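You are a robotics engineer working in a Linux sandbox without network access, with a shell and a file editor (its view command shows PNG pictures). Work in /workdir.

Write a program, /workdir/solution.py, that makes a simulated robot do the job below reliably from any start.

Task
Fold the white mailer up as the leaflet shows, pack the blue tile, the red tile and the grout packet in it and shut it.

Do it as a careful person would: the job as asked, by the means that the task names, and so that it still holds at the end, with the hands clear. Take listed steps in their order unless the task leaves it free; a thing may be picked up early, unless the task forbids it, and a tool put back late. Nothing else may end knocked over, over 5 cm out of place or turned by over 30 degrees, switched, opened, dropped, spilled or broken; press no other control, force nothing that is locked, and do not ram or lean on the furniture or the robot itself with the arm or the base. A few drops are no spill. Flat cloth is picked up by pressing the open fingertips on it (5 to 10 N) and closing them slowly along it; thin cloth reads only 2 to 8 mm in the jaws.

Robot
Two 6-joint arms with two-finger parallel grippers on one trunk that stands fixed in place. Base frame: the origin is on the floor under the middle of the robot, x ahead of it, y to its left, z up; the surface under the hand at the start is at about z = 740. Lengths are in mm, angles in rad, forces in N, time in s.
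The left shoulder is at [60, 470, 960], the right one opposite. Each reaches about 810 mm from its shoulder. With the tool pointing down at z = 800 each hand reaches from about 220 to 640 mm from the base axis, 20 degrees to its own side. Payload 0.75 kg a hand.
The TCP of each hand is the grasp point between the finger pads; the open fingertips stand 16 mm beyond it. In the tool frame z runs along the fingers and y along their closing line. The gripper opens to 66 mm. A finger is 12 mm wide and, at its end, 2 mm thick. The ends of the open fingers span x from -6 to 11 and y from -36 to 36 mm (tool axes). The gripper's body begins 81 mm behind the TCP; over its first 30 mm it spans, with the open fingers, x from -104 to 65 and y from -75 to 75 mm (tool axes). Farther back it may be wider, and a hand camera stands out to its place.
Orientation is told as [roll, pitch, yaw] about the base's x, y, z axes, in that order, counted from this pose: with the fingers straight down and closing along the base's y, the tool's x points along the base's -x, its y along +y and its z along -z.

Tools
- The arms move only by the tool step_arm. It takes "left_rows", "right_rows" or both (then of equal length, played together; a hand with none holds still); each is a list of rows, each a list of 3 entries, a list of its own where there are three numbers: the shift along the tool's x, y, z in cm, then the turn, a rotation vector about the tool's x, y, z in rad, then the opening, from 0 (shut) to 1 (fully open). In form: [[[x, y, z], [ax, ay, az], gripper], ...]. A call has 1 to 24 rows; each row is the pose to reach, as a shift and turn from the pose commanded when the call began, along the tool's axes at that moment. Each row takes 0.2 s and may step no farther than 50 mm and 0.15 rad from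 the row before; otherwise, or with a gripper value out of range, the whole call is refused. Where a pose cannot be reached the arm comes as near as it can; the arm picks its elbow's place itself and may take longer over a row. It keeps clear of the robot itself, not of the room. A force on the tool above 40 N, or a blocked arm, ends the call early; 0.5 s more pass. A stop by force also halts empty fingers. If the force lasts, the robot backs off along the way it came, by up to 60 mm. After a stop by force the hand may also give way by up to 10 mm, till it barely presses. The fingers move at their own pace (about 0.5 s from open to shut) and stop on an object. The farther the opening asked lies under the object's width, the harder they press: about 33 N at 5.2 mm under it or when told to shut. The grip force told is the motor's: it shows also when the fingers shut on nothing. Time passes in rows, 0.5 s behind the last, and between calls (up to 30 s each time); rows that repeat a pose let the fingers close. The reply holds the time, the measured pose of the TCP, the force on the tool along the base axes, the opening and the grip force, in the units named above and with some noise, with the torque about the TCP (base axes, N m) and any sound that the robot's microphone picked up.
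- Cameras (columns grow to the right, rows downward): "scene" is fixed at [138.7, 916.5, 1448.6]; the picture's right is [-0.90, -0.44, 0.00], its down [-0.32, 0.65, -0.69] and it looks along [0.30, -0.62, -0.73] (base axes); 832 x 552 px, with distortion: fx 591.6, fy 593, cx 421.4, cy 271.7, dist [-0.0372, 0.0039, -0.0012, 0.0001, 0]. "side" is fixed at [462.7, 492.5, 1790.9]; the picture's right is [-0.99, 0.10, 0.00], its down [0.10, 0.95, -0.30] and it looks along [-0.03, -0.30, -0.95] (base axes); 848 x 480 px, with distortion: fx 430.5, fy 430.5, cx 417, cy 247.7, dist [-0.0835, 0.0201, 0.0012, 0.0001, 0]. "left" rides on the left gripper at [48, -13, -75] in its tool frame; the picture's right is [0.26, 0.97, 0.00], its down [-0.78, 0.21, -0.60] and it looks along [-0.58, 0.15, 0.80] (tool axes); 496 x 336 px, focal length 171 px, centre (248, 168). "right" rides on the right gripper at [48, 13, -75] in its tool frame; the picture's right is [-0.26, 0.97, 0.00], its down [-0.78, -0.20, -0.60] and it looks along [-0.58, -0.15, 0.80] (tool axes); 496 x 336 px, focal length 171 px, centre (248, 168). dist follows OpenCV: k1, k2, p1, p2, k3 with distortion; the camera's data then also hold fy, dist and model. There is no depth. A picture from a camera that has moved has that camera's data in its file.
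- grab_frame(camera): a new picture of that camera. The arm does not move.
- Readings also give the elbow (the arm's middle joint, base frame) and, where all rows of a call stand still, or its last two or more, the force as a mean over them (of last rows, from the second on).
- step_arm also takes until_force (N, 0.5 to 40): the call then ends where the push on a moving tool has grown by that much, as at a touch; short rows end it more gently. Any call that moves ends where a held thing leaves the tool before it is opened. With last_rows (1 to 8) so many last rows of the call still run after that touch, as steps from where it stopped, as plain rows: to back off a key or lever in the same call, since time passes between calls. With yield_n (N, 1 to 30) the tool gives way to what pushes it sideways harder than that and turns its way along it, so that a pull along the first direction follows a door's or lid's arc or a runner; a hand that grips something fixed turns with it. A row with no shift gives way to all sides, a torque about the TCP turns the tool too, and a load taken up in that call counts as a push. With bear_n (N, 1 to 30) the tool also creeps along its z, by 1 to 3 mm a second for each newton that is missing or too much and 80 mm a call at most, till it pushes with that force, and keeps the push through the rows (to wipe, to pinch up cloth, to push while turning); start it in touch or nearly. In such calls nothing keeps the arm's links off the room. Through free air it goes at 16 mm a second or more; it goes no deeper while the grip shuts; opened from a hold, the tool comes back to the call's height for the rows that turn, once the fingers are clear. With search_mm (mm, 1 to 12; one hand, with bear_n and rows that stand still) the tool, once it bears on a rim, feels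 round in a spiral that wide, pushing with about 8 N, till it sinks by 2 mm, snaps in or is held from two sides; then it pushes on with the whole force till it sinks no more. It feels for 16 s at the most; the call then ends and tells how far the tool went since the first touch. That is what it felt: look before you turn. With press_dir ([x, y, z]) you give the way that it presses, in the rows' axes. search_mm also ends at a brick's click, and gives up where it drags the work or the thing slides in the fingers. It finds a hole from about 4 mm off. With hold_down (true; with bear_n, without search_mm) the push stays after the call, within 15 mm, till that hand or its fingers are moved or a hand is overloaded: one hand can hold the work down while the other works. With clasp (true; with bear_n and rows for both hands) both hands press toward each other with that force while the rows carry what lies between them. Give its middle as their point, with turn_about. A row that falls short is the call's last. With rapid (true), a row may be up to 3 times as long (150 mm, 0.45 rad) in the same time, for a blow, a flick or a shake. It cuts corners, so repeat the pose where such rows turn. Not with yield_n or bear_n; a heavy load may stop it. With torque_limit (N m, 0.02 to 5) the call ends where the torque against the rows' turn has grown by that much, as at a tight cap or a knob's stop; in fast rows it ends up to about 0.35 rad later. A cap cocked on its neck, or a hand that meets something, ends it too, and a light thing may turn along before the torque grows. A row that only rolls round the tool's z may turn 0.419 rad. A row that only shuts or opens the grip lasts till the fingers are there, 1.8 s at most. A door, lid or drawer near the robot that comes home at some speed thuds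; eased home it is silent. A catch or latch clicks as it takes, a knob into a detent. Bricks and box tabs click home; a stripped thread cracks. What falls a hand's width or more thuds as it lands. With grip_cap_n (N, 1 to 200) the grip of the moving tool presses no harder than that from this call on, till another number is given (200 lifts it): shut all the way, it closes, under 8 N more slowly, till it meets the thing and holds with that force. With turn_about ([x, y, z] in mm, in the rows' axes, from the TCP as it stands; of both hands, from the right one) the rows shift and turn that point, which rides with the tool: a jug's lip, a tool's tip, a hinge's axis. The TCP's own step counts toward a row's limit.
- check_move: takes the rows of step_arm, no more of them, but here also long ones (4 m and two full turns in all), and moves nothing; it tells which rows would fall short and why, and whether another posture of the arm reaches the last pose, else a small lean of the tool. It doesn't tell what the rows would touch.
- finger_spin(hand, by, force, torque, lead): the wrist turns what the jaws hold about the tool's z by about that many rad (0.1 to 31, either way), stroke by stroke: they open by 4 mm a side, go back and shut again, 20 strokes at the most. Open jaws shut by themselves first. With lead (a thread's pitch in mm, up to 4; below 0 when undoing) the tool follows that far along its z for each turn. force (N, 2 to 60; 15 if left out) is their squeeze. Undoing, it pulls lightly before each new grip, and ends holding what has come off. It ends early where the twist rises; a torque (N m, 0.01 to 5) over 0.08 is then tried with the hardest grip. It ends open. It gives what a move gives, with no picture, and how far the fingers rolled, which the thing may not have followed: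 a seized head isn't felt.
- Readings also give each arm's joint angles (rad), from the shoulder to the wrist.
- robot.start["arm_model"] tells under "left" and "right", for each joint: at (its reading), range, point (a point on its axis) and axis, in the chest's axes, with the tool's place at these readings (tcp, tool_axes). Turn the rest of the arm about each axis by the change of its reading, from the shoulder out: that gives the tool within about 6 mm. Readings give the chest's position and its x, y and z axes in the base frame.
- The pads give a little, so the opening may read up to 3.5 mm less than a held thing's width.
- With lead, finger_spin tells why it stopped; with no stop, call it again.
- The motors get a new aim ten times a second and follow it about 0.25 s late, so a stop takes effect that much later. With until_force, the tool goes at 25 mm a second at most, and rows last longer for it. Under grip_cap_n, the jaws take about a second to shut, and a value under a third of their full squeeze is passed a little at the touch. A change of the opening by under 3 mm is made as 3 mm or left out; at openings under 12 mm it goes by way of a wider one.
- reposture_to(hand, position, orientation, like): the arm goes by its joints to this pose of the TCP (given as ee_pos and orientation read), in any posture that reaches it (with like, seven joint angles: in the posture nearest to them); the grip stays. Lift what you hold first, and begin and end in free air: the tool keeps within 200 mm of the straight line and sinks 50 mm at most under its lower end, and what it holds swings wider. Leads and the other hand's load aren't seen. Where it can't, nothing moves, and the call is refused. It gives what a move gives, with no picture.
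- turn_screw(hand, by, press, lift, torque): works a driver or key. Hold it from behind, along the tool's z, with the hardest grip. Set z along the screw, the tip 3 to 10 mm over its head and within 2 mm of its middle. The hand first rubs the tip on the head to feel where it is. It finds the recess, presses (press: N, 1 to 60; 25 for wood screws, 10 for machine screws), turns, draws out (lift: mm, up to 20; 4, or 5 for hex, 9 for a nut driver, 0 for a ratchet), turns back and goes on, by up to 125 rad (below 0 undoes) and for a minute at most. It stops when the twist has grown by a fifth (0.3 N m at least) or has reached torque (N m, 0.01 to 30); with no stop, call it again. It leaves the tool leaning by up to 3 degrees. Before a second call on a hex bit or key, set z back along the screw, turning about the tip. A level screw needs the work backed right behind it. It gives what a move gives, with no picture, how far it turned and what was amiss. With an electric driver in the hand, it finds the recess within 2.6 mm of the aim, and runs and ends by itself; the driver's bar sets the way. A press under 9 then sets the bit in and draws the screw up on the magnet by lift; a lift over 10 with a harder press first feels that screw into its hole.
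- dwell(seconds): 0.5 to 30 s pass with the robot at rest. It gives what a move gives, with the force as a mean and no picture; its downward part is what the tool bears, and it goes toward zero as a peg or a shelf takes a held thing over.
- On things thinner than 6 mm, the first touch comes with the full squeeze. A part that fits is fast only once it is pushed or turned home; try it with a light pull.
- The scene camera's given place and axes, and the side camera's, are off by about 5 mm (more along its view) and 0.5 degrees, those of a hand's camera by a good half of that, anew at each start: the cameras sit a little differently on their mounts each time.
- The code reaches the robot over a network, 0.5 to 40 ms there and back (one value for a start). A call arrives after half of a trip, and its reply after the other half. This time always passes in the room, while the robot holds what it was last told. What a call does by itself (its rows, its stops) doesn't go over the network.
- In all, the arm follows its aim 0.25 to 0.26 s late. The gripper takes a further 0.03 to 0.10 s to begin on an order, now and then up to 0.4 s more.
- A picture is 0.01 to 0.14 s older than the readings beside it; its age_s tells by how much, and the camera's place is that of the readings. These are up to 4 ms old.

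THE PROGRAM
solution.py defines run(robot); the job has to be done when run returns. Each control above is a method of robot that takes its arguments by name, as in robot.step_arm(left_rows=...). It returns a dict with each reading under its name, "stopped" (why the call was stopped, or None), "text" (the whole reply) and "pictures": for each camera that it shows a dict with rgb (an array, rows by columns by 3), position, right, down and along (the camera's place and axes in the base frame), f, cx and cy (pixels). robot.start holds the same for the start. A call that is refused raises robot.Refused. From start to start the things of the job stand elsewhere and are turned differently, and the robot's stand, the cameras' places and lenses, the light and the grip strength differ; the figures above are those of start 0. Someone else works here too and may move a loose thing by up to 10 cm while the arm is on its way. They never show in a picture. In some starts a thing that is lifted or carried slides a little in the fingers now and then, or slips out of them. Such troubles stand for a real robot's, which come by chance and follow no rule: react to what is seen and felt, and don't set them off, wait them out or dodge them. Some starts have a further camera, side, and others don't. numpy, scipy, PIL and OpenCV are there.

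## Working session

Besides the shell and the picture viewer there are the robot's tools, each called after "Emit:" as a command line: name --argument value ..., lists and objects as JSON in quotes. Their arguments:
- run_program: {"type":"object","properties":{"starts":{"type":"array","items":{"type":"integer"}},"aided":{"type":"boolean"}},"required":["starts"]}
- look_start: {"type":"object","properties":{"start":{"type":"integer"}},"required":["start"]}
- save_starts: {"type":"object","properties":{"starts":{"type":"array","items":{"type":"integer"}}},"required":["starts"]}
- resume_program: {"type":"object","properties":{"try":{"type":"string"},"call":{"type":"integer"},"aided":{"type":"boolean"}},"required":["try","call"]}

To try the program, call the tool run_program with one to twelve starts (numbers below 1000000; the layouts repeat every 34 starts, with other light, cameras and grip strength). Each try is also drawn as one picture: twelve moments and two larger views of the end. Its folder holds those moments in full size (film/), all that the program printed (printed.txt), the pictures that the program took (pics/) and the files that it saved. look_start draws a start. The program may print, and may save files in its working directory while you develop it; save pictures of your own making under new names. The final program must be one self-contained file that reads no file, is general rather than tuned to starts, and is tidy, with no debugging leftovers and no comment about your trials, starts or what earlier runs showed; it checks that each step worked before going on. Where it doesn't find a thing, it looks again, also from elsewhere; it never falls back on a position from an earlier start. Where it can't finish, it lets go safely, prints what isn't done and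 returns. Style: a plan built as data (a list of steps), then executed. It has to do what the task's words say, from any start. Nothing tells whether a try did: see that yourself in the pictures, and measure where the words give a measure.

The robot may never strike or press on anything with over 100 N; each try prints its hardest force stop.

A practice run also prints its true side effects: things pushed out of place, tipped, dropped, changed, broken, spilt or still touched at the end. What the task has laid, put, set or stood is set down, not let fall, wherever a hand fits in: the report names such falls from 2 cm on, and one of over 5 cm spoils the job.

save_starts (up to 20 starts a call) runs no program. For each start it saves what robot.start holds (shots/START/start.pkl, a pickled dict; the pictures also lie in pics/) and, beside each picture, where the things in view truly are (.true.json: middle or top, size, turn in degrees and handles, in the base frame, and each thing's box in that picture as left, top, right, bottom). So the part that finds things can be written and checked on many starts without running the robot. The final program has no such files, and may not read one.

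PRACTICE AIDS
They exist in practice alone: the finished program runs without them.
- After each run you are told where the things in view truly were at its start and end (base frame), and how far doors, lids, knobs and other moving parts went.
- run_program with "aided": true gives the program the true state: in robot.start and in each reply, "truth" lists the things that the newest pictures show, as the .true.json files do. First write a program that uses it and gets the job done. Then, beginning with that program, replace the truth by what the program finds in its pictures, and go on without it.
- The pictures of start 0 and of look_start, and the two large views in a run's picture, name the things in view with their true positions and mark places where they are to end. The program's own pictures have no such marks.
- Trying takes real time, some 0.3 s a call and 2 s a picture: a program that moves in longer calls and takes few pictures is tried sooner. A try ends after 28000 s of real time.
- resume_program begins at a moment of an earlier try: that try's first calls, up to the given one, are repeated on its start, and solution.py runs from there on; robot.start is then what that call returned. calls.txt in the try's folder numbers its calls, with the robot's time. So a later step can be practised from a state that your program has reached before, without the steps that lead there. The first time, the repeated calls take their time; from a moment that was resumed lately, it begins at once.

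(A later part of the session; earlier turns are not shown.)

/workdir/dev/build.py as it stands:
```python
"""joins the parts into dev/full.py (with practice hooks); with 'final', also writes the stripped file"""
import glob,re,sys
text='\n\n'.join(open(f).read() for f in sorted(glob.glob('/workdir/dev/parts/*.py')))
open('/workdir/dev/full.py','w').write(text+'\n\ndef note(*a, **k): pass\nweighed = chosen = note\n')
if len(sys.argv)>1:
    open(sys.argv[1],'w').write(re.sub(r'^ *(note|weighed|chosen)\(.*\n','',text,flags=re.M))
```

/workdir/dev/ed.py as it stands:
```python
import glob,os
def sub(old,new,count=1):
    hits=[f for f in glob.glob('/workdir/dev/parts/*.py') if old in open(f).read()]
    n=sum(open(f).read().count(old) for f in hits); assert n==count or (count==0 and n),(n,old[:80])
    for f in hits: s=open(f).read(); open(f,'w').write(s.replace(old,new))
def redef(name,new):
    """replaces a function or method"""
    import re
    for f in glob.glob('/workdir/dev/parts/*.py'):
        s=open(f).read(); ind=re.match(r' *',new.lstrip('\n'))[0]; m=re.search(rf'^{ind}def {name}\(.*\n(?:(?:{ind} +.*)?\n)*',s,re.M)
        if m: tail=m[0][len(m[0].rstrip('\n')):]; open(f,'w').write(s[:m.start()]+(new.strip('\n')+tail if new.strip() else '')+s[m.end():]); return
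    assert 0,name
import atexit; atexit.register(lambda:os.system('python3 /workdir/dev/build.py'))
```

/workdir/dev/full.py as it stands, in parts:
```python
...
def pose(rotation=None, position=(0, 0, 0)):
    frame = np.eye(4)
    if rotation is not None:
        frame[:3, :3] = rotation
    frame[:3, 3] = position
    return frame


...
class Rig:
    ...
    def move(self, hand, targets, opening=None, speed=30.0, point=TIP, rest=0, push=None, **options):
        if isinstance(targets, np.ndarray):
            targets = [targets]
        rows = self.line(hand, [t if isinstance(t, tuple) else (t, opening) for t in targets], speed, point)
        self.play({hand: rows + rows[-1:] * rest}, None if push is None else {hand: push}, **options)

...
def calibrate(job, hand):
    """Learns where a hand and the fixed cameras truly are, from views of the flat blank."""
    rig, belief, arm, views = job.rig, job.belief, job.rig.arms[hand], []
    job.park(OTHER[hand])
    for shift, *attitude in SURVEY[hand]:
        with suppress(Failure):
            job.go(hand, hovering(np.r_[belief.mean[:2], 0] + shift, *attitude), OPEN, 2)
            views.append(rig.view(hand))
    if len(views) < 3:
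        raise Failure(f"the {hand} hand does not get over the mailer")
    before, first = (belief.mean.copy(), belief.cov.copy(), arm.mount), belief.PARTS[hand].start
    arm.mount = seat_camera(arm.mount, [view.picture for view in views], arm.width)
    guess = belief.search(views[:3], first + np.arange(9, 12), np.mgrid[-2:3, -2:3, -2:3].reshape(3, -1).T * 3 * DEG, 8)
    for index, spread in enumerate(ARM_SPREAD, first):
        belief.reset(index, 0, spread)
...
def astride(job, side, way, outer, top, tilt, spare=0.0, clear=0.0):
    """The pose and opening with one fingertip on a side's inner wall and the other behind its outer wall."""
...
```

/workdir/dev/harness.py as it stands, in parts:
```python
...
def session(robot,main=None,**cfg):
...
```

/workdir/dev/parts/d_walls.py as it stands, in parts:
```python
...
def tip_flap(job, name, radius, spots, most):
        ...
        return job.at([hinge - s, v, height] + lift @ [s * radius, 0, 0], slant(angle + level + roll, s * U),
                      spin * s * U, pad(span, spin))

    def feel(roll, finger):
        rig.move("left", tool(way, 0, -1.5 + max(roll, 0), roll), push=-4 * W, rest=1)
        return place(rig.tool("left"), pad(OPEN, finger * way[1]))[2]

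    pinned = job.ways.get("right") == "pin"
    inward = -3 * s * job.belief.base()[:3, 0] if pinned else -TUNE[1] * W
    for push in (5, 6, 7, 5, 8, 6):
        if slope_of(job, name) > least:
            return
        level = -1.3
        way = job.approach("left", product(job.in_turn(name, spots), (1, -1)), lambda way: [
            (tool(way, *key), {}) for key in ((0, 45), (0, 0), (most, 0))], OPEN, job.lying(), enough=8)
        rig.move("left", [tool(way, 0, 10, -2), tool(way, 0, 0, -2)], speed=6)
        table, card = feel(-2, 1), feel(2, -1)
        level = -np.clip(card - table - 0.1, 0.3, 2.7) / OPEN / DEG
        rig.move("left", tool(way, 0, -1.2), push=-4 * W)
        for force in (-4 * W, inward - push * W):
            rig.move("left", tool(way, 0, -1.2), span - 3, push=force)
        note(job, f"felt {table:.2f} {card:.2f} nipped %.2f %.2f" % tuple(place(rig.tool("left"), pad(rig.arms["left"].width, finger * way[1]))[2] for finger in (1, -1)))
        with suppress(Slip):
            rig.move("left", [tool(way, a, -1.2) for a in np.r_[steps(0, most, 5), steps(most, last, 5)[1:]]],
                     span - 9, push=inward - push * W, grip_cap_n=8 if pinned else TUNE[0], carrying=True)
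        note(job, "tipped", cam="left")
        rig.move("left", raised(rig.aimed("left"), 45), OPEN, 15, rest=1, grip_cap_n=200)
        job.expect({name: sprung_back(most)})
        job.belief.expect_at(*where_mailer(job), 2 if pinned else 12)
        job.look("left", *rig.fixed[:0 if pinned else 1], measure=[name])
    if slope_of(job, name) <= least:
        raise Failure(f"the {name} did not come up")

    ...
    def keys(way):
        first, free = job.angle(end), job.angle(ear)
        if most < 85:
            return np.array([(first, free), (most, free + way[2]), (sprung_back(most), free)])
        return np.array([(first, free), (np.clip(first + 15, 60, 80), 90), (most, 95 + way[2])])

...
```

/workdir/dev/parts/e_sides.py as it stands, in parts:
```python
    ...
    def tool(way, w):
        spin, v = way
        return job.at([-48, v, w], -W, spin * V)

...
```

Emit:
run_program --starts '[20,54,88,21,55,50]' --aided true

```text
start 20: the program ran to its end; ended at 129 s after 81 calls; force stops 0; side effects: none; picture: runs/071_start20/film.png
truly, at the start (base frame, mm): white mailer middle [400.0, 218.0, 741.0], turned -62.0 degrees; blue tile middle [470.0, -253.0, 757.0], turned -61.0 degrees; white mailer inside top [403.0, 219.0, 742.0], turned -62.0 degrees; red tile middle [545.0, -214.0, 757.0], turned -61.0 degrees; grout packet middle [621.0, -175.0, 758.0], turned -66.0 degrees; white mailer right front ear middle [373.0, 67.0, 741.0], turned to -0.0 degrees (shut 90.0, open 0.0); white mailer front wall middle [316.0, 173.0, 741.0], turned to 0.0 degrees (shut 90.0, open 0.0); sample board middle [545.0, -214.0, 744.0], turned -63.0 degrees; white mailer right outer wall middle [460.0, 103.0, 741.0], turned to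 0.0 degrees (shut 90.0, open 0.0); white mailer right wall top middle [477.0, 70.0, 741.0], turned to 0.0 degrees (shut 90.0, open 0.0); white mailer right inner wall middle [494.0, 39.0, 741.0], turned to 0.0 degrees (shut 90.0, open 0.0); white mailer left front ear middle [261.0, 281.0, 741.0], turned to -0.0 degrees (shut 90.0, open 0.0); white mailer right back ear middle [539.0, 154.0, 741.0], turned to 0.0 degrees (shut 90.0, open 0.0); white mailer back wall middle [484.0, 262.0, 741.0], turned to -0.0 degrees (shut 90.0, open 0.0); white mailer left outer wall middle [339.0, 332.0, 741.0], turned to -0.0 degrees (shut 90.0, open 0.0); white mailer left wall top middle [322.0, 365.0, 741.0], turned to 0.0 degrees (shut 90.0, open 0.0)
truly, at the end (base frame, mm): white mailer middle [356.0, 260.0, 741.0], turned -94.0 degrees; blue tile middle [470.0, -253.0, 757.0], turned -61.0 degrees; white mailer inside top [360.0, 259.0, 742.0], turned -94.0 degrees; red tile middle [545.0, -214.0, 757.0], turned -61.0 degrees; grout packet middle [621.0, -175.0, 758.0], turned -66.0 degrees; white mailer left back ear middle [457.0, 367.0, 760.0], turned to 43.1 degrees (shut 90.0, open 0.0); white mailer left wall top middle [367.0, 426.0, 741.0], turned to 0.1 degrees (shut 90.0, open 0.0); white mailer left outer wall middle [364.0, 389.0, 741.0], turned to 0.0 degrees (shut 90.0, open 0.0); white mailer left inner wall middle [369.0, 461.0, 741.0], turned to 0.1 degrees (shut 90.0, open 0.0); white mailer left lid wing middle [553.0, 361.0, 741.0], turned to 0.2 degrees (shut 90.0, open 0.0); white mailer back wall middle [451.0, 254.0, 741.0], turned to -0.0 degrees (shut 90.0, open 0.0); white mailer left front ear middle [271.0, 386.0, 741.0], turned to 0.0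 degrees (shut 90.0, open 0.0); white mailer lid middle [545.0, 248.0, 741.0], turned to 0.0 degrees (shut 90.0, open 0.0); white mailer front wall middle [262.0, 266.0, 741.0], turned to 0.0 degrees (shut 90.0, open 0.0); white mailer tuck flap middle [635.0, 242.0, 741.0], turned to -0.0 degrees (shut 90.0, open 0.0); white mailer right back ear middle [442.0, 133.0, 741.0], turned to 0.7 degrees (shut 90.0, open 0.0)
truly, parts that move: white mailer right front ear turns from 90 (shut) to 0 (open) degrees: -0 at the start, -0 to -0 on the way, -0 at the end; white mailer front wall turns from 90 (shut) to 0 (open) degrees: 0 at the start, 0 to 0 on the way, 0 at the end; white mailer right outer wall turns from 90 (shut) to 0 (open) degrees: 0 at the start, 0 to 0 on the way, 0 at the end; white mailer right wall top turns from 90 (shut) to 0 (open) degrees: 0 at the start, 0 to 0 on the way, 0 at the end; white mailer right inner wall turns from 90 (shut) to 0 (open) degrees: 0 at the start, 0 to 0 on the way, 0 at the end; white mailer left front ear turns from 90 (shut) to 0 (open) degrees: -0 at the start, -0 to -0 on the way, 0 at the end; white mailer right back ear turns from 90 (shut) to 0 (open) degrees: 0 at the start, 0 to 0.7 on the way, 0.7 at the end; white mailer back wall turns from 90 (shut) to 0 (open) degrees: -0 at the start, -0.1 to 0.3 on the way, -0 at the end

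start 54: the program ran to its end; ended at 148 s after 94 calls; force stops 0; side effects: none; picture: runs/071_start54/film.png
truly, at the start (base frame, mm): white mailer middle [400.0, 218.0, 741.0], turned -62.0 degrees; blue tile middle [470.0, -253.0, 757.0], turned -61.0 degrees; white mailer inside top [403.0, 219.0, 742.0], turned -62.0 degrees; red tile middle [545.0, -214.0, 757.0], turned -61.0 degrees; grout packet middle [621.0, -175.0, 758.0], turned -66.0 degrees; white mailer right front ear middle [373.0, 67.0, 741.0], turned to -0.0 degrees (shut 90.0, open 0.0); white mailer front wall middle [316.0, 173.0, 741.0], turned to 0.0 degrees (shut 90.0, open 0.0); white mailer right outer wall middle [460.0, 103.0, 741.0], turned to 0.0 degrees (shut 90.0, open 0.0); white mailer right wall top middle [477.0, 70.0, 741.0], turned to 0.0 degrees (shut 90.0, open 0.0); white mailer right inner wall middle [494.0, 39.0, 741.0], turned to 0.0 degrees (shut 90.0, open 0.0); white mailer left front ear middle [261.0, 281.0, 741.0], turned to -0.0 degrees (shut 90.0, open 0.0); white mailer right back ear middle [539.0, 154.0, 741.0], turned to 0.0 degrees (shut 90.0, open 0.0); white mailer back wall middle [484.0, 262.0, 741.0], turned to -0.0 degrees (shut 90.0, open 0.0); white mailer left outer wall middle [339.0, 332.0, 741.0], turned to -0.0 degrees (shut 90.0, open 0.0); white mailer left wall top middle [322.0, 365.0, 741.0], turned to 0.0 degrees (shut 90.0, open 0.0); white mailer left back ear middle [426.0, 368.0, 741.0], turned to 0.0 degrees (shut 90.0, open 0.0)
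truly, at the end (base frame, mm): white mailer middle [357.0, 261.0, 741.0], turned -94.0 degrees; blue tile middle [470.0, -253.0, 757.0], turned -61.0 degrees; white mailer inside top [361.0, 260.0, 742.0], turned -94.0 degrees; red tile middle [545.0, -214.0, 757.0], turned -61.0 degrees; grout packet middle [621.0, -175.0, 758.0], turned -66.0 degrees; white mailer left back ear middle [458.0, 367.0, 760.0], turned to 43.7 degrees (shut 90.0, open 0.0); white mailer left wall top middle [369.0, 427.0, 741.0], turned to -0.0 degrees (shut 90.0, open 0.0); white mailer left outer wall middle [366.0, 390.0, 741.0], turned to 0.0 degrees (shut 90.0, open 0.0); white mailer left inner wall middle [372.0, 462.0, 741.0], turned to -0.0 degrees (shut 90.0, open 0.0); white mailer left lid wing middle [555.0, 360.0, 741.0], turned to 0.2 degrees (shut 90.0, open 0.0); white mailer back wall middle [452.0, 254.0, 741.0], turned to -0.0 degrees (shut 90.0, open 0.0); white mailer left front ear middle [273.0, 388.0, 741.0], turned to 0.0 degrees (shut 90.0, open 0.0); white mailer lid middle [545.0, 247.0, 741.0], turned to 0.0 degrees (shut 90.0, open 0.0); white mailer front wall middle [263.0, 267.0, 741.0], turned to -0.0 degrees (shut 90.0, open 0.0); white mailer tuck flap middle [636.0, 241.0, 741.0], turned to 0.0 degrees (shut 90.0, open 0.0); white mailer right back ear middle [442.0, 134.0, 741.0], turned to 0.6 degrees (shut 90.0, open 0.0)
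truly, parts that move: white mailer right front ear turns from 90 (shut) to 0 (open) degrees: -0 at the start, -0 to -0 on the way, -0 at the end; white mailer front wall turns from 90 (shut) to 0 (open) degrees: 0 at the start, 0 to 0 on the way, -0 at the end; white mailer right outer wall turns from 90 (shut) to 0 (open) degrees: 0 at the start, 0 to 0 on the way, 0 at the end; white mailer right wall top turns from 90 (shut) to 0 (open) degrees: 0 at the start, 0 to 0 on the way, 0 at the end; white mailer right inner wall turns from 90 (shut) to 0 (open) degrees: 0 at the start, 0 to 0 on the way, 0 at the end; white mailer left front ear turns from 90 (shut) to 0 (open) degrees: -0 at the start, -0 to -0 on the way, 0 at the end; white mailer right back ear turns from 90 (shut) to 0 (open) degrees: 0 at the start, 0 to 0.6 on the way, 0.6 at the end; white mailer back wall turns from 90 (shut) to 0 (open) degrees: -0 at the start, -0 to 0.3 on the way, -0 at the end

start 88: the program ran to its end; ended at 155 s after 96 calls; force stops 0; side effects: none; picture: runs/071_start88/film.png
truly, at the start (base frame, mm): white mailer middle [400.0, 218.0, 741.0], turned -62.0 degrees; blue tile middle [470.0, -253.0, 757.0], turned -61.0 degrees; white mailer inside top [403.0, 219.0, 742.0], turned -62.0 degrees; red tile middle [545.0, -214.0, 757.0], turned -61.0 degrees; grout packet middle [621.0, -175.0, 758.0], turned -66.0 degrees; white mailer front wall middle [316.0, 173.0, 741.0], turned to 0.0 degrees (shut 90.0, open 0.0); white mailer right front ear middle [373.0, 67.0, 741.0], turned to -0.0 degrees (shut 90.0, open 0.0); white mailer right outer wall middle [460.0, 103.0, 741.0], turned to 0.0 degrees (shut 90.0, open 0.0); white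 mailer back wall middle [484.0, 262.0, 741.0], turned to -0.0 degrees (shut 90.0, open 0.0); white mailer left front ear middle [261.0, 281.0, 741.0], turned to -0.0 degrees (shut 90.0, open 0.0); white mailer left outer wall middle [339.0, 332.0, 741.0], turned to -0.0 degrees (shut 90.0, open 0.0); white mailer right wall top middle [477.0, 70.0, 741.0], turned to 0.0 degrees (shut 90.0, open 0.0); white mailer left wall top middle [322.0, 365.0, 741.0], turned to 0.0 degrees (shut 90.0, open 0.0); white mailer right back ear middle [539.0, 154.0, 741.0], turned to 0.0 degrees (shut 90.0, open 0.0); white mailer left back ear middle [426.0, 368.0, 741.0], turned to 0.0 degrees (shut 90.0, open 0.0); white mailer right inner wall middle [494.0, 39.0, 741.0], turned to 0.0 degrees (shut 90.0, open 0.0)
truly, at the end (base frame, mm): white mailer middle [356.0, 264.0, 741.0], turned -94.0 degrees; blue tile middle [470.0, -253.0, 757.0], turned -61.0 degrees; white mailer inside top [360.0, 263.0, 742.0], turned -94.0 degrees; red tile middle [545.0, -214.0, 757.0], turned -61.0 degrees; grout packet middle [621.0, -175.0, 758.0], turned -66.0 degrees; white mailer left back ear middle [457.0, 370.0, 760.0], turned to 43.8 degrees (shut 90.0, open 0.0); white mailer left wall top middle [368.0, 429.0, 741.0], turned to 0.0 degrees (shut 90.0, open 0.0); white mailer left outer wall middle [365.0, 393.0, 741.0], turned to -0.0 degrees (shut 90.0, open 0.0); white mailer left inner wall middle [370.0, 465.0, 741.0], turned to 0.0 degrees (shut 90.0, open 0.0); white mailer left lid wing middle [554.0, 363.0, 741.0], turned to 0.3 degrees (shut 90.0, open 0.0); white mailer back wall middle [451.0, 257.0, 741.0], turned to -0.0 degrees (shut 90.0, open 0.0); white mailer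 left front ear middle [271.0, 391.0, 741.0], turned to 0.0 degrees (shut 90.0, open 0.0); white mailer lid middle [544.0, 250.0, 741.0], turned to 0.0 degrees (shut 90.0, open 0.0); white mailer front wall middle [262.0, 270.0, 741.0], turned to 0.0 degrees (shut 90.0, open 0.0); white mailer tuck flap middle [635.0, 244.0, 741.0], turned to -0.0 degrees (shut 90.0, open 0.0); white mailer right back ear middle [440.0, 137.0, 741.0], turned to 0.8 degrees (shut 90.0, open 0.0)
truly, parts that move: white mailer front wall turns from 90 (shut) to 0 (open) degrees: 0 at the start, 0 to 0 on the way, 0 at the end; white mailer right front ear turns from 90 (shut) to 0 (open) degrees: -0 at the start, -0 to -0 on the way, -0 at the end; white mailer right outer wall turns from 90 (shut) to 0 (open) degrees: 0 at the start, 0 to 0 on the way, 0 at the end; white mailer back wall turns from 90 (shut) to 0 (open) degrees: -0 at the start, -0 to 0.5 on the way, -0 at the end; white mailer left front ear turns from 90 (shut) to 0 (open) degrees: -0 at the start, -0 to -0 on the way, 0 at the end; white mailer left outer wall turns from 90 (shut) to 0 (open) degrees: -0 at the start, -0 to -0 on the way, -0 at the end; white mailer right wall top turns from 90 (shut) to 0 (open) degrees: 0 at the start, 0 to 0 on the way, 0 at the end; white mailer left wall top turns from 90 (shut) to 0 (open) degrees: 0 at the start, 0 to 0 on the way, 0 at the end

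start 21: the program ran to its end; ended at 106 s after 69 calls; force stops 0; side effects: none; picture: runs/071_start21/film.png
truly, at the start (base frame, mm): white mailer middle [341.0, 223.0, 741.0], turned -127.0 degrees; blue tile middle [502.0, -246.0, 757.0], turned -14.0 degrees; white mailer inside top [344.0, 220.0, 742.0], turned -127.0 degrees; red tile middle [525.0, -164.0, 757.0], turned -14.0 degrees; grout packet middle [548.0, -83.0, 758.0], turned -19.0 degrees; white mailer back wall middle [416.0, 165.0, 741.0], turned to -0.0 degrees (shut 90.0, open 0.0); white mailer right lid wing middle [423.0, 17.0, 741.0], turned to 0.0 degrees (shut 90.0, open 0.0); white mailer front wall middle [266.0, 280.0, 741.0], turned to 0.0 degrees (shut 90.0, open 0.0); white mailer right back ear middle [342.0, 70.0, 741.0], turned to 0.0 degrees (shut 90.0, open 0.0); white mailer right outer wall middle [262.0, 119.0, 741.0], turned to 0.0 degrees (shut 90.0, open 0.0); white mailer left back ear middle [488.0, 262.0, 741.0], turned to 0.0 degrees (shut 90.0, open 0.0); white mailer left outer wall middle [420.0, 326.0, 741.0], turned to -0.0 degrees (shut 90.0, open 0.0); white mailer lid middle [491.0, 108.0, 741.0], turned to 0.0 degrees (shut 90.0, open 0.0); white mailer right wall top middle [240.0, 91.0, 741.0], turned to 0.0 degrees (shut 90.0, open 0.0); white mailer right front ear middle [193.0, 183.0, 741.0], turned to -0.0 degrees (shut 90.0, open 0.0); white mailer left wall top middle [442.0, 355.0, 741.0], turned to 0.0 degrees (shut 90.0, open 0.0)
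truly, at the end (base frame, mm): white mailer middle [353.0, 260.0, 741.0], turned -95.0 degrees; blue tile middle [502.0, -246.0, 757.0], turned -14.0 degrees; white mailer inside top [357.0, 260.0, 742.0], turned -95.0 degrees; red tile middle [525.0, -164.0, 757.0], turned -14.0 degrees; grout packet middle [548.0, -83.0, 758.0], turned -19.0 degrees; white mailer left front ear middle [269.0, 381.0, 760.0], turned to 43.6 degrees (shut 90.0, open 0.0); white mailer left wall top middle [367.0, 426.0, 741.0], turned to 0.0 degrees (shut 90.0, open 0.0); white mailer left outer wall middle [364.0, 389.0, 741.0], turned to -0.0 degrees (shut 90.0, open 0.0); white mailer left inner wall middle [370.0, 461.0, 741.0], turned to 0.0 degrees (shut 90.0, open 0.0); white mailer front wall middle [258.0, 268.0, 741.0], turned to -0.4 degrees (shut 90.0, open 0.0); white mailer left back ear middle [456.0, 372.0, 741.0], turned to 0.5 degrees (shut 90.0, open 0.0); white mailer back wall middle [447.0, 252.0, 741.0], turned to 0.1 degrees (shut 90.0, open 0.0); white mailer left lid wing middle [552.0, 357.0, 742.0], turned to 1.2 degrees (shut 90.0, open 0.0); white mailer right front ear middle [249.0, 148.0, 742.0], turned to 1.1 degrees (shut 90.0, open 0.0); white mailer right outer wall middle [342.0, 130.0, 741.0], turned to 0.2 degrees (shut 90.0, open 0.0); sample board middle [525.0, -164.0, 744.0], turned -16.0 degrees
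truly, parts that move: white mailer back wall turns from 90 (shut) to 0 (open) degrees: -0 at the start, -0 to 0.2 on the way, 0.1 at the end; white mailer right lid wing turns from 90 (shut) to 0 (open) degrees: 0 at the start, 0 to 0 on the way, 0 at the end; white mailer front wall turns from 90 (shut) to 0 (open) degrees: 0 at the start, -0.6 to 0 on the way, -0.4 at the end; white mailer right back ear turns from 90 (shut) to 0 (open) degrees: 0 at the start, 0 to 0 on the way, 0 at the end; white mailer right outer wall turns from 90 (shut) to 0 (open) degrees: 0 at the start, 0 to 0.5 on the way, 0.2 at the end; white mailer left back ear turns from 90 (shut) to 0 (open) degrees: 0 at the start, 0 to 0.5 on the way, 0.5 at the end; white mailer left outer wall turns from 90 (shut) to 0 (open) degrees: -0 at the start, -0 to 0.3 on the way, -0 at the end; white mailer lid turns from 90 (shut) to 0 (open) degrees: 0 at the start, 0 to 0.1 on the way, 0 at the end

start 55: the program ran to its end; ended at 107 s after 67 calls; force stops 0; side effects: none; picture: runs/071_start55/film.png
truly, at the start (base frame, mm): white mailer middle [341.0, 223.0, 741.0], turned -127.0 degrees; blue tile middle [502.0, -246.0, 757.0], turned -14.0 degrees; white mailer inside top [344.0, 220.0, 742.0], turned -127.0 degrees; red tile middle [525.0, -164.0, 757.0], turned -14.0 degrees; grout packet middle [548.0, -82.0, 758.0], turned -19.0 degrees; white mailer right lid wing middle [423.0, 17.0, 741.0], turned to 0.0 degrees (shut 90.0, open 0.0); white mailer right back ear middle [342.0, 70.0, 741.0], turned to 0.0 degrees (shut 90.0, open 0.0); white mailer right outer wall middle [262.0, 119.0, 741.0], turned to 0.0 degrees (shut 90.0, open 0.0); white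 mailer right inner wall middle [218.0, 62.0, 741.0], turned to 0.0 degrees (shut 90.0, open 0.0); sample board middle [525.0, -164.0, 744.0], turned -16.0 degrees; white mailer right wall top middle [240.0, 91.0, 741.0], turned to 0.0 degrees (shut 90.0, open 0.0); white mailer back wall middle [416.0, 165.0, 741.0], turned to -0.0 degrees (shut 90.0, open 0.0); white mailer right front ear middle [193.0, 183.0, 741.0], turned to -0.0 degrees (shut 90.0, open 0.0); white mailer front wall middle [266.0, 280.0, 741.0], turned to 0.0 degrees (shut 90.0, open 0.0); white mailer lid middle [491.0, 108.0, 741.0], turned to 0.0 degrees (shut 90.0, open 0.0); white mailer tuck flap middle [563.0, 53.0, 741.0], turned to -0.0 degrees (shut 90.0, open 0.0)
truly, at the end (base frame, mm): white mailer middle [352.0, 257.0, 741.0], turned -95.0 degrees; blue tile middle [502.0, -246.0, 757.0], turned -14.0 degrees; white mailer inside top [356.0, 257.0, 742.0], turned -95.0 degrees; red tile middle [525.0, -164.0, 757.0], turned -14.0 degrees; grout packet middle [548.0, -82.0, 758.0], turned -19.0 degrees; white mailer left front ear middle [268.0, 378.0, 760.0], turned to 43.8 degrees (shut 90.0, open 0.0); white mailer left wall top middle [366.0, 423.0, 741.0], turned to 0.3 degrees (shut 90.0, open 0.0); white mailer left outer wall middle [363.0, 387.0, 741.0], turned to 0.3 degrees (shut 90.0, open 0.0); white mailer left inner wall middle [369.0, 459.0, 742.0], turned to 0.3 degrees (shut 90.0, open 0.0); white mailer front wall middle [258.0, 265.0, 741.0], turned to -0.1 degrees (shut 90.0, open 0.0); white mailer left back ear middle [455.0, 370.0, 741.0], turned to 0.1 degrees (shut 90.0, open 0.0); white mailer back wall middle [447.0, 249.0, 741.0], turned to 0.0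 degrees (shut 90.0, open 0.0); white mailer left lid wing middle [551.0, 354.0, 741.0], turned to 0.1 degrees (shut 90.0, open 0.0); white mailer right front ear middle [249.0, 145.0, 742.0], turned to 1.0 degrees (shut 90.0, open 0.0); white mailer right outer wall middle [341.0, 128.0, 741.0], turned to 0.1 degrees (shut 90.0, open 0.0); sample board middle [525.0, -164.0, 744.0], turned -16.0 degrees
truly, parts that move: white mailer right lid wing turns from 90 (shut) to 0 (open) degrees: 0 at the start, 0 to 0 on the way, 0 at the end; white mailer right back ear turns from 90 (shut) to 0 (open) degrees: 0 at the start, 0 to 0 on the way, 0 at the end; white mailer right outer wall turns from 90 (shut) to 0 (open) degrees: 0 at the start, 0 to 0.2 on the way, 0.1 at the end; white mailer right inner wall turns from 90 (shut) to 0 (open) degrees: 0 at the start, 0 to 0 on the way, 0 at the end; white mailer right wall top turns from 90 (shut) to 0 (open) degrees: 0 at the start, 0 to 0 on the way, 0 at the end; white mailer back wall turns from 90 (shut) to 0 (open) degrees: -0 at the start, -0.3 to 0.2 on the way, 0 at the end; white mailer right front ear turns from 90 (shut) to 0 (open) degrees: -0 at the start, -0 to 1 on the way, 1 at the end; white mailer front wall turns from 90 (shut) to 0 (open) degrees: 0 at the start, -0.3 to 0.1 on the way, -0.1 at the end

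start 50: the program ran to its end; ended at 154 s after 102 calls; force stops 0; side effects: sample board was pushed out of place; picture: runs/071_start50/film.png
truly, at the start (base frame, mm): white mailer middle [448.0, 350.0, 741.0], turned -77.0 degrees; blue tile middle [400.0, 31.0, 757.0], turned 176.0 degrees; white mailer inside top [452.0, 350.0, 742.0], turned -77.0 degrees; red tile middle [391.0, -53.0, 757.0], turned 176.0 degrees; grout packet middle [383.0, -138.0, 758.0], turned 171.0 degrees; sample board middle [391.0, -53.0, 744.0], turned 174.0 degrees; white mailer right inner wall middle [494.0, 153.0, 741.0], turned to 0.0 degrees (shut 90.0, open 0.0); white mailer right front ear middle [385.0, 211.0, 741.0], turned to -0.0 degrees (shut 90.0, open 0.0); white mailer right wall top middle [486.0, 188.0, 741.0], turned to 0.0 degrees (shut 90.0, open 0.0); white mailer front wall middle [356.0, 328.0, 741.0], turned to 0.0 degrees (shut 90.0, open 0.0); white mailer left outer wall middle [418.0, 476.0, 741.0], turned to -0.0 degrees (shut 90.0, open 0.0); white mailer left front ear middle [329.0, 446.0, 741.0], turned to -0.0 degrees (shut 90.0, open 0.0); white mailer left wall top middle [410.0, 511.0, 741.0], turned to 0.0 degrees (shut 90.0, open 0.0); white mailer back wall middle [540.0, 371.0, 741.0], turned to -0.0 degrees (shut 90.0, open 0.0); white mailer right outer wall middle [478.0, 223.0, 741.0], turned to 0.0 degrees (shut 90.0, open 0.0); white mailer left back ear middle [511.0, 488.0, 741.0], turned to 0.0 degrees (shut 90.0, open 0.0)
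truly, at the end (base frame, mm): white mailer middle [356.0, 273.0, 741.0], turned -95.0 degrees; blue tile middle [394.0, -31.0, 757.0], turned 177.0 degrees; white mailer inside top [360.0, 273.0, 742.0], turned -95.0 degrees; red tile middle [385.0, -115.0, 757.0], turned 177.0 degrees; grout packet middle [377.0, -200.0, 758.0], turned 172.0 degrees; white mailer left front ear middle [272.0, 394.0, 760.0], turned to 43.0 degrees (shut 90.0, open 0.0); white mailer left wall top middle [369.0, 439.0, 741.0], turned to 0.0 degrees (shut 90.0, open 0.0); white mailer left inner wall middle [372.0, 475.0, 742.0], turned to 0.0 degrees (shut 90.0, open 0.0); white mailer left outer wall middle [366.0, 403.0, 741.0], turned to 0.2 degrees (shut 90.0, open 0.0); white mailer front wall middle [261.0, 281.0, 741.0], turned to -0.5 degrees (shut 90.0, open 0.0); white mailer left back ear middle [459.0, 386.0, 741.0], turned to 0.5 degrees (shut 90.0, open 0.0); white mailer back wall middle [450.0, 265.0, 741.0], turned to 0.1 degrees (shut 90.0, open 0.0); sample board middle [385.0, -116.0, 744.0], turned 175.0 degrees; white mailer left lid wing middle [555.0, 370.0, 741.0], turned to 0.3 degrees (shut 90.0, open 0.0); white mailer right front ear middle [252.0, 161.0, 742.0], turned to 1.2 degrees (shut 90.0, open 0.0); white mailer right outer wall middle [345.0, 144.0, 741.0], turned to 0.2 degrees (shut 90.0, open 0.0)
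truly, parts that move: white mailer right inner wall turns from 90 (shut) to 0 (open) degrees: 0 at the start, 0 to 0 on the way, 0 at the end; white mailer right front ear turns from 90 (shut) to 0 (open) degrees: -0 at the start, -0 to 1.2 on the way, 1.2 at the end; white mailer right wall top turns from 90 (shut) to 0 (open) degrees: 0 at the start, 0 to 0 on the way, 0 at the end; white mailer front wall turns from 90 (shut) to 0 (open) degrees: 0 at the start, -0.5 to 0 on the way, -0.5 at the end; white mailer left outer wall turns from 90 (shut) to 0 (open) degrees: -0 at the start, -0 to 0.3 on the way, 0.2 at the end; white mailer left front ear turns from 90 (shut) to 0 (open) degrees: -0 at the start, -0 to 79.1 on the way, 43 at the end; white mailer left wall top turns from 90 (shut) to 0 (open) degrees: 0 at the start, 0 to 0 on the way, 0 at the end; white mailer back wall turns from 90 (shut) to 0 (open) degrees: -0 at the start, -0.1 to 0.3 on the way, 0.1 at the end
```

```bash
cd /workdir; G="nipped|tipped|stopped|PRINT|look ls " N=9 C=130 ./last 71 | sed 's/felt.*nipped//'
```

```text
00:05
== 071_start20
44  739.63 741.43 L [-121 87 0] miss [-0.1 0.5 -0.8] g 54.6 F [6 6 1] | y=216
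45 tipped L [-116 89 11] miss [-2.2 -0.9 0.2] g 48.3 F [7 6 3] | x=402
48 look ls 409/410 lbe:8 | lbe=8 x=407 y=209
56  739.57 741.50 L [-120 78 1] miss [-0.7 0.5 -1. ] g 54.2 F [4 3 1] | y=207
57 tipped L [-116 80 13] miss [-2. -1.8 -1.5] g 52.1 F [4 4 7] | lbe=33 x=410
60 look ls 437/441 lbe:19 | lbe=20 x=413 y=203
== 071_start21
43  739.63 741.50 L [-122 -87 1] miss [0.6 -0.6 -1.1] g 56.2 F [0 -3 21]
44 tipped L [-119 -87 13] miss [1.2 -0.6 -1.7] g 54.0 F [-2 3 7] | lfe=25
47 look ls 443/449 lfe:14 | lfe=14 y=220
== 071_start50
62  740.12 741.82 L [-121 -88 1] miss [-0.1 0.1 -1.3] g 54.6 F [0 6 7] | y=348
63 tipped L [-116 -86 12] miss [-2.3 -2.3 0. ] g 49.1 F [4 6 3] | lfe=4
66 look ls 445/445 lfe:7 | lfe=7 y=345
74  740.29 741.95 L [-120 -78 2] miss [-0.5 -0.3 -2. ] g 55.0 F [2 3 3] | x=450
75 tipped L [-117 -78 14] miss [-0.8 -0.4 -1.9] g 54.2 F [2 3 10] | lfe=33 y=343
78 look ls 449/451 lfe:19 | lfe=19 y=338
== 071_start54
44  739.98 741.64 L [-121 89 1] miss [0.3 -1.1 -1.3] g 55.1 F [3 3 3]
45 tipped L [-116 89 12] miss [-2.1 -1.2 -0.2] g 49.0 F [7 6 4] | x=402 y=216
48 look ls 318/319 lbe:-0 | x=404 y=212
56  740.01 741.82 L [-122 78 1] miss [0.6 -0.1 -1.4] g 54.4 F [1 1 3]
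57 tipped L [-116 81 14] miss [-1.9 -2.8 -2.5] g 50.4 F [5 4 8] | lbe=25 x=408 y=209
60 look ls 338/340 lbe:9 | lbe=9 x=412 y=203
68  739.75 741.66 L [-122 100 1] miss [1. -0.1 -1.4] g 55.1 F [5 6 4]
69 tipped L [-116 103 13] miss [-1.5 -2.6 -1.4] g 54.0 F [6 5 6] | lbe=34 x=415
72 look ls 306/309 lbe:19 | lbe=20 x=419 y=198
== 071_start55
43  739.43 741.41 L [-120 -87 1] miss [-1. -0.9 -0.8] g 55.9 F [2 -7 17] | y=220
44 tipped L [-118 -87 13] miss [-0.4 -1. -1.2] g 54.9 F [-1 6 4] | lfe=25
47 look ls 276/276 lfe:15 | lfe=15 y=218
== 071_start88
44  739.82 741.58 L [-121 88 1] miss [-0.1 0.1 -1.2] g 55.0 F [6 6 3] | y=216
45 tipped L [-117 90 12] miss [-1.4 -1.6 -0.1] g 49.1 F [7 7 3]
48 look ls 350/350 lbe:-0 | y=213
56  739.82 741.81 L [-121 78 1] miss [-0.4 0. -1.2] g 55.3 F [5 5 5] | x=402
57 tipped L [-115 78 11] miss [-2.5 -0.4 0.5] g 46.9 F [5 5 3] | lbe=5 yaw=-64
60 look ls 353/353 lbe:5 | x=411 y=205 yaw=-61
68  739.84 741.96 L [-121 102 1] miss [0.2 -1.6 -1.5] g 55.4 F [3 2 6] | x=414
69 tipped L [-117 103 13] miss [-1. -2.8 -1.4] g 54.5 F [5 5 7] | lbe=30 y=203
72 look ls 347/349 lbe:18 | lbe=18 x=420 y=199
```

```bash
cd /workdir/dev; cat > t.py <<'E'
from ed import *
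sub('''else -TUNE[1] * W''','''else -4 * W''')
sub('''grip_cap_n=8 if pinned else TUNE[0], carrying=True)''','''grip_cap_n=8 if pinned else 5, carrying=True)''')
sub('''        with suppress(Slip):
            rig.move("left", [tool(way, a, -1.2)''','''        with suppress(Failure):
            rig.move("left", [tool(way, a, -1.2)''')
sub("for push in (5, 6, 7, 5, 8, 6):","for push in (5, 7, 6, 7, 8, 6):")
E
python3 t.py; cat parts/e_sides.py
```

```text
# ------------------------------------------------------------ rolled sides

INNER_HINGE, INNER_EDGE = 168.7, 235.0
FINGER_END = 2.3
# A hold on a side: which finger is below, its spot on the blank, the hand's yaw and tilt, and how far the wall goes.
Hold = namedtuple("Hold", "spin u v yaw tilt most")
LEFT_HOLDS = [Hold(spin, 205, 0, yaw, 50, most) for most in (128, 121, 114) for yaw in (0, -15, -25) for spin in (-1, 1)]
RIGHT_HOLDS = [Hold(1, 194, -33, yaw, tilt, 90) for yaw in (16, 12, 20, 24, 8, 28, 4) for tilt in (50, 56, 62)]


def curled(side, outer, top):
    """The angles of one side's three creases, from its outer wall's and the two upper ones' together."""
    return {side + " outer": outer, side + " rim": top / 2, side + " inner": top / 2}


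def side_angles(job, side):
    return job.angle(side + " outer"), job.angle(side + " rim") + job.angle(side + " inner")


def side_panels(side):
    return [name for name in NAMES if side in name and "wing" not in name] + ["floor"]


def on_side(job, side, way, outer, top, opening=0.0, tilt=None):
    """The pose and opening with the lower fingertip on the outer face of a side's inner wall."""
    (spin, u, v, yaw, *_), s = way, SIDES[side]
    tilt = 90 - outer - top if tilt is None else tilt
    lie = turn(-s * (90 - tilt) * DEG * V)
    beneath = CARD / 2 + FINGER_END * max(np.sin((outer + top + tilt - 180) * DEG), 0)
    tip = place(job.local(side + " inner", curled(side, outer, top)), [s * u, v, -beneath])
    return job.at(tip, lie @ (compass(yaw) * [-s, 1, 1]), spin * lie[:, 2], pad(max(opening, CARD), -spin)), opening


def under_side(job, side, way, u, w, opening):
    """The pose with the lower fingertip at a place beside or under a side's edge."""
    tool, spot = on_side(job, side, way, 0, 90 - way.tilt)[0], place(job.belief.base(), [SIDES[side] * u, way[2], w])
    return pose(None, spot - place(tool, pad(opening, -way[0]))) @ tool


def reach_side(job, side, options, keys, opening, w):
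    return job.approach(side, options, lambda way: [
        (under_side(job, side, way, *spot, opening), {}) for spot in ((255, w + 22), (240, w))] + [
        (on_side(job, side, way, *key)[0], curled(side, *key[:2])) for key in keys(way)],
        opening, side_panels(side), enough=8 if side == "left" else 20)


def grip_side(job, side, way, outer, opening):
    """With a finger under a side's edge, lifts it a little and grips its inner wall by the faces."""
    rig, top = job.rig, 90 - way.tilt - outer
    rig.move(side, [on_side(job, side, way, outer, top, opening)], speed=8)
    note(job, "under", side, side)
    rig.move(side, [on_side(job, side, way, outer, top, narrower) for narrower in steps(opening, 14, 10)]
             + [(on_side(job, side, way, outer, top)[0], 14)])
    rig.grip(side, 0)
    note(job, "grip", side)
    job.expect(curled(side, outer, top))


def left_swing(way):
    """The outer wall's and the upper creases' angles as the left side is swung over and let back."""
    return [(12, 28), (28, 12), (way.most, 20), (sprung_back(way.most) - 4, 8)]


def crease_left_side(job):
    """Swings the left side over once, so that it rests steeply enough to shove the ears in."""
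    rig = job.rig
    tip_flap(job, "left inner", INNER_EDGE - INNER_HINGE, (0, -10, 10), 30)
    way = reach_side(job, "left", LEFT_HOLDS, lambda way: np.linspace(*left_swing(way)[1:3], 6), 40, 3)
    keys = left_swing(way)
    rig.move("left", under_side(job, "left", way, 245, 3.3, 40), speed=8, rest=1)
    rig.settle("left")
    rig.move("left", [under_side(job, "left", way, *spot, 40) for spot in ((230, 3.3), (215, 10))], speed=5)
    grip_side(job, "left", way, keys[0][0], 40)
    rig.move("left", [on_side(job, "left", way, *key) for key in between(keys, 6)])
    rig.grip("left", 24)
    job.back_off("left", 45)
    job.expect(curled("left", *keys[-1]))
    job.look(measure=["left outer", "left inner"])


def astride(job, side, way, outer, top, tilt, spare=0.0, clear=0.0):
    """The pose and opening with one fingertip on a side's inner wall and the other behind its outer wall."""
    (spin, v, lean), s = way, SIDES[side]
    edge = place(job.local(side + " inner", curled(side, outer, top)), [s * INNER_EDGE, v, -CARD / 2 - clear])
    lie = max(outer + top, 114 - tilt) * DEG
    tip = edge - 22 * np.array([s * np.cos(lie), 0, np.sin(lie)])
    thick = FINGER_END * (outer + top < 180 - tilt)
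    across = HALF_LENGTH + np.interp(top, [150, 170], [3.5, CARD / 2]) - s * tip[0]
    opening = np.clip(spare + across / np.cos(tilt * DEG) - thick, 0, OPEN)
    pointing = turn(lean * DEG * U) @ slant(tilt, -s * U)
    return job.at(tip, pointing, spin * U, pad(opening + 2 * thick, -s * spin)), opening


def seat_side(job, side, way):
    """Squeezes a side's inner wall against the outer one and works it down; tells whether its tabs clicked."""
    rig, clicks = job.rig, job.rig.clicks

    def rocked(tilt):
        tool = astride(job, side, way, 90, 180, tilt)[0]
        return pose(None, place(rig.tool("left"), TIP) - place(tool, TIP)) @ tool

    rig.move("left", [astride(job, side, way, 90, *key)[0] for key in ((166, -6), (169, -2), (174, 3), (180, 6))],
             0, rest=2)
    for attempt in range(3):
        if attempt:
            rig.grip("left", 13, grip_cap_n=200)
            rig.move("left", astride(job, side, way, 90, 180, 6)[0], rest=1)
            rig.grip("left", 0)
        note(job, "squeezed", cam="left")
        if rig.arms["left"].width < 3:
            raise Failure(f"the {side} side is not between the fingers")
        rig.move("left", upright := rocked(-5), 0, 4)
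        note(job, "rocked", cam="left")
        if rig.clicks < clicks + 2:
            rig.move("left", raised(upright, -7), 0, 3, rest=2, push=-15 * W, grip_cap_n=8)
            note(job, "seated", cam="left")
            rig.move("left", rig.tool("left"), 0)
        if rig.clicks >= clicks + 2:
            return True
    return False


def lock_side(job, side, way, keys):
    """Rolls a side's inner wall down and seats its tabs in the floor."""
    job.rig.move("left", [astride(job, side, way, *key) for key in between(keys, 8)])
    note(job, "rolled", cam="left")
    clicked = seat_side(job, side, way)
    job.rig.grip("left", 30, grip_cap_n=200)
    job.back_off("left", 85)
    job.expect(curled(side, 90, 180) | {f"{side} {end} ear": 90 for end in ENDS}, 1)
    job.expect(UPRIGHT, 3)
    job.look(measure=[side + " inner"] if clicked else 2 * [side + " outer", side + " inner"])
    if sum(side_angles(job, side)) < 255:
        raise Failure(f"the {side} side does not stay rolled in")
    job.expect(curled(side, 90, 180), 1)
    job.locked.add(side)


def roll_left_side(job):
    """The right fingers spread the walls a little, for the left hand to roll the left side in between them."""
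    job.rig.grip("right", min(job.rig.arms["right"].opening + 4.5, OPEN), push={"right": -16 * W})
    outer, top = side_angles(job, "left")
    keys = [(outer, top, 50), (70, max(top, 24), 46), (88, max(top, 50), 45), (90, 90, 27), (90, 135, 6), (90, 163, -6)]
    way = job.approach("left", product((1, -1), (0, -15), (0, 12, 24)), lambda way: [
        (astride(job, "left", way, *keys[0], clear=20)[0], {})] + [
        (astride(job, "left", way, *key)[0], curled("left", *key[:2])) for key in keys], 0, side_panels("left"))
    job.rig.move("left", [astride(job, "left", way, *keys[0])], speed=10)
    lock_side(job, "left", way, keys)


def leave_ears(job):
    rig = job.rig
    for push in (8, 4, 0):
        rig.move("right", rig.aimed("right"), push=-push * W)
    rig.move("right", raised(rig.aimed("right"), 8), speed=2)
    job.back_off("right", 10, 20)
    job.back_off("right", 60, 25)
    del job.ways["right"]
    job.expect(dict.fromkeys(RIGHT_EARS, 75))
    job.expect(UPRIGHT, 3)
    job.look(measure=RIGHT_EARS)


def on_left_wall(job, way, w=20.0, tipped=0.0):
    """The pose in which the left hand grips the rolled left side from above, with the box tipped up on that side."""
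    spin, lean = way
    tip = turn(-tipped * DEG * V)
    return job.at(tip @ [2.5, 0, w] - HALF_LENGTH * U, tip @ slant(lean, V), spin * tip @ U)


def grip_left_wall(job):
    way = job.approach("left", product((1, -1), (0, 12, 24)), lambda way: [
        (on_left_wall(job, way, *key), {}) for key in ((90, 0), (20, 0), (20, 12))], 30, side_panels("left"), enough=8)
    job.rig.move("left", on_left_wall(job, way), speed=15, rest=1)
    job.rig.grip("left", 0)
    return partial(on_left_wall, job, way, 20)


def right_swing(way):
    """Outer wall's angle, upper creases' angle, opening and hand's tilt, as a finger swings the right side over."""
    tilt = way.tilt
    return [(10, 20, OPEN, tilt), (50, 8, OPEN, tilt), (74, 12, OPEN, tilt), (88, 42, OPEN, tilt),
            (90, 66, 40, tilt), (90, 148 - tilt, 0, tilt)]


def take_right_side(job):
    """Tips the box by its left wall, for the right hand to get a finger under the right side."""
    rig, tipping = job.rig, grip_left_wall(job)
    job.ways["right"] = way = reach_side(job, "right", RIGHT_HOLDS, right_swing, OPEN, 20)
    rig.move("left", tipping(12), speed=3)
    note(job, "tilted", "left", "right")
    rig.move("right", [under_side(job, "right", way, u, 20, OPEN) for u in (248, 224)], speed=10)
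    rig.move("left", tipping(0), speed=3)
    grip_side(job, "right", way, 8, OPEN)
    rig.grip("left", 30)
    job.back_off("left", 70)
    job.look("left", "right", measure=["right inner"])
    if slope_of(job, "right inner") < 15:
        raise Failure("the right hand has not got the right side")


def raise_right_side(job):
    """Drags the right ears in with the left hand while the right one swings the outer wall up past them."""
    rig, hold = job.rig, job.ways["right"]
    way = job.approach("left", product((-55, -48), (10, 18, 3)), lambda way: [
        (on_ears(job, way, 0, *key)[0], {}) for key in ((30, 0), (0, 0), (0, 16))], 62, side_panels("right"))
    rig.move("left", [on_ears(job, way)], speed=8)
    rig.move("left", [on_ears(job, way)], push=-10 * W)
    rig.move("left", [on_ears(job, way, inward=16)], speed=4, push=-10 * W)
    note(job, "ears", "left", "left")
    keys = [(8, 82 - hold.tilt, 0), (10, 20, OPEN), (50, 8, OPEN), (72, 8, OPEN), (42, 4, OPEN)]
    for pair in zip(keys, keys[1:]):
        rig.move("right", [on_side(job, "right", hold, *key, hold.tilt) for key in between(pair, 8)])
        note(job, str(pair[1]), "right")
    rig.move("left", [on_ears(job, way, 0, 35, 16)], speed=12)
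    job.expect(curled("right", *keys[-1][:2]) | dict.fromkeys(RIGHT_EARS, 88))
    job.look("left", "right", measure=["right outer"])


def swing_right_side(job):
    """Pins the floor with the left hand while the right one swings the right side up and over."""
    rig, (outer, top) = job.rig, side_angles(job, "right")

    def tool(way, w):
        spin, v = way
        return job.at([-48, v, w], -W, spin * V)

    def keys(hold):
        return [(outer, top, OPEN, hold.tilt)] + [(max(a, outer), max(b, top), *rest)
                                                 for a, b, *rest in right_swing(hold)[1:]]

    if "right" not in job.ways:
        job.ways["right"] = job.approach("right", RIGHT_HOLDS, lambda way: [
            (on_side(job, "right", way, *keys(way)[0])[0] @ pose(None, [0, -8, -55]), {})] + [
            (on_side(job, "right", way, *key)[0], {}) for key in keys(way)], OPEN, side_panels("right"))
    way = job.approach("left", product((-1, 1), (-12, -22)), lambda way: [
        (tool(way, w), curled("right", 90, bend)) for w, bend in ((90, 0), (2, 60), (2, 90))], 0, ["floor"])
    rig.move("left", tool(way, 2), speed=20)
    rig.move("left", tool(way, 2), push=-7 * W)
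    note(job, "pinned")
    hold = job.ways["right"]
    rig.move("right", [on_side(job, "right", hold, *key) for key in between(keys(hold), 8)])
    note(job, "over", "right", "left")
    job.back_off("left", 85)
    job.expect(curled("right", *keys(hold)[-1][:2]) | dict.fromkeys(RIGHT_EARS, 90))
    job.look("left", "right", measure=["right outer", "right inner"])
    if min(side_angles(job, "right")) < 65:
        raise Failure("the right side did not swing over")


def roll_right_side(job):
    """The left hand takes the right side over from the right hand, and rolls it in."""
    rig, (outer, top) = job.rig, side_angles(job, "right")
    keys = [(outer, top + 10, -36, 20), (outer, top + 12, 14, 20), (90, 118, 14, 0), (90, 135, 6, 0), (90, 163, -6, 0)]
    way = job.approach("left", product((-1, 1), (18, 10, 26), (12, 6, 0)), lambda way: [
        (astride(job, "right", way, *keys[0], 28)[0], {})] + [
        (astride(job, "right", way, *key)[0], {}) for key in keys], OPEN, side_panels("right"), 2)
    rig.move("left", [astride(job, "right", way, *keys[0])], speed=8)
    note(job, "taken", "left", "left")
    job.back_off("right", 0, 8)
    job.back_off("right", 190)
    del job.ways["right"]
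    rig.move("left", [astride(job, "right", way, *key) for key in between(keys[:2], 7)])
    note(job, "astride", "left", "left")
    lock_side(job, "right", way, keys[1:])
    job.work_place = BOX_PLACE
```

```bash
cd /workdir/dev; cat > t.py <<'E'
from ed import *
sub('''(astride(job, "right", way, *keys[0], 28)[0], {})]''','''(astride(job, "right", way, *keys[0], 12)[0] @ pose(None, -20 * W), {})]''')
E
python3 t.py; W=-5 N=14 STOP=roll_right timeout 500 python3 redo.py 70:0 342 2>&1 | tail -22 | cut -c1-170
```

```text
0 chose 6 (-1, 26, 12)
25 MARK roll_right_side t=601 real 5
342 swing_right_side
(-1, 18, 12) 18 [ 5  0 36 24 24 19] (100, -9, 143, [15, -47, -13]) q5 [0.6 0.6 0.9 0.9 0.7 0.5]
(-1, 18, 6) 19 [ 6  8 28  9  9  3] (59, 127, 138, [-117, 16, -84]) q5 [0.7 0.7 1.  1.  0.8 0.6]
(-1, 10, 12) 18 [ 2 -4 43 29 30 25] (100, -9, 143, [7, -46, -11]) q5 [0.6 0.5 0.9 0.9 0.7 0.4]
(-1, 10, 6) 19 [ 5  0 30 14 14 11] (100, -9, 143, [14, -46, -11]) q5 [0.7 0.6 1.  1.  0.8 0.6]
(-1, 10, 0) 19 [ 4  7 16  0  0 -2] (87, 121, 131, [-108, -10, -86]) q5 [0.8 0.7 1.1 1.  0.9 0.7]
(-1, 26, 12) 18 [ 6  8 28 19 18 13] (91, 3, 203, [0, -66, -36]) q5 [0.6 0.6 1.  0.9 0.7 0.5]
(-1, 26, 6) 19 [ 6 12 25  6  2  0] (59, 127, 138, [-109, 16, -85]) q5 [0.7 0.7 1.  1.  0.8 0.6]
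(1, 18, 12) no posture 1.87 [-1.1 -1.2  0.4  0.4  0.4  0.1] [0.6 0.5 0.9 0.9 0.7 0.4] [-2.6 -2.4 -4.3 -4.3 -4.2 -4. ]
(1, 18, 6) no posture 1.81 [-1.  -1.1  0.3  0.3  0.2 -0. ] [0.7 0.6 1.  0.9 0.8 0.6] [-2.7 -2.6 -4.1 -4.2 -4.1 -3.8]
(1, 18, 0) no posture 1.74 [-0.9 -1.   0.2  0.2  0.1 -0.1] [0.8 0.7 1.1 1.  0.9 0.7] [-2.9 -2.8 -4.  -4.  -3.9 -3.7]
(1, 10, 12) no posture 1.9 [-1.1 -1.2  0.4  0.4  0.4  0.1] [0.6 0.5 0.9 0.9 0.7 0.4] [-2.6 -2.4 -4.3 -4.3 -4.2 -4. ]
(1, 10, 6) no posture 1.83 [-1.  -1.1  0.3  0.3  0.2 -0. ] [0.7 0.6 1.  0.9 0.8 0.5] [-2.7 -2.6 -4.2 -4.2 -4.1 -3.8]
(1, 10, 0) no posture 1.76 [-0.9 -1.   0.2  0.2  0.1 -0.1] [0.8 0.7 1.1 1.  0.9 0.7] [-2.9 -2.8 -4.  -4.1 -4.  -3.7]
(1, 26, 12) no posture 1.85 [-1.1 -1.2  0.4  0.4  0.3  0.1] [0.6 0.5 0.9 0.9 0.7 0.4] [-2.6 -2.5 -4.3 -4.3 -4.2 -3.9]
(1, 26, 6) no posture 1.78 [-1.  -1.1  0.3  0.3  0.2 -0. ] [0.7 0.6 1.  0.9 0.8 0.6] [-2.7 -2.6 -4.1 -4.1 -4.  -3.8]
(1, 26, 0) no posture 1.71 [-0.9 -1.   0.2  0.2  0.1 -0.1] [0.8 0.8 1.1 1.  0.9 0.7] [-2.9 -2.8 -4.  -4.  -3.9 -3.7]
```

```bash
cd /workdir/dev; cat > t.py <<'E'
from ed import *
sub('''product((-1, 1), (18, 10, 26), (12, 6, 0))''','''product((-1, 1), (18, 10, 26, 32), (12, 6, 0))''')
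E
python3 t.py; cat > exp.py <<'E'
from harness import *
def run(robot): session(robot,fails=2)
E
```

```text
(no output)
```

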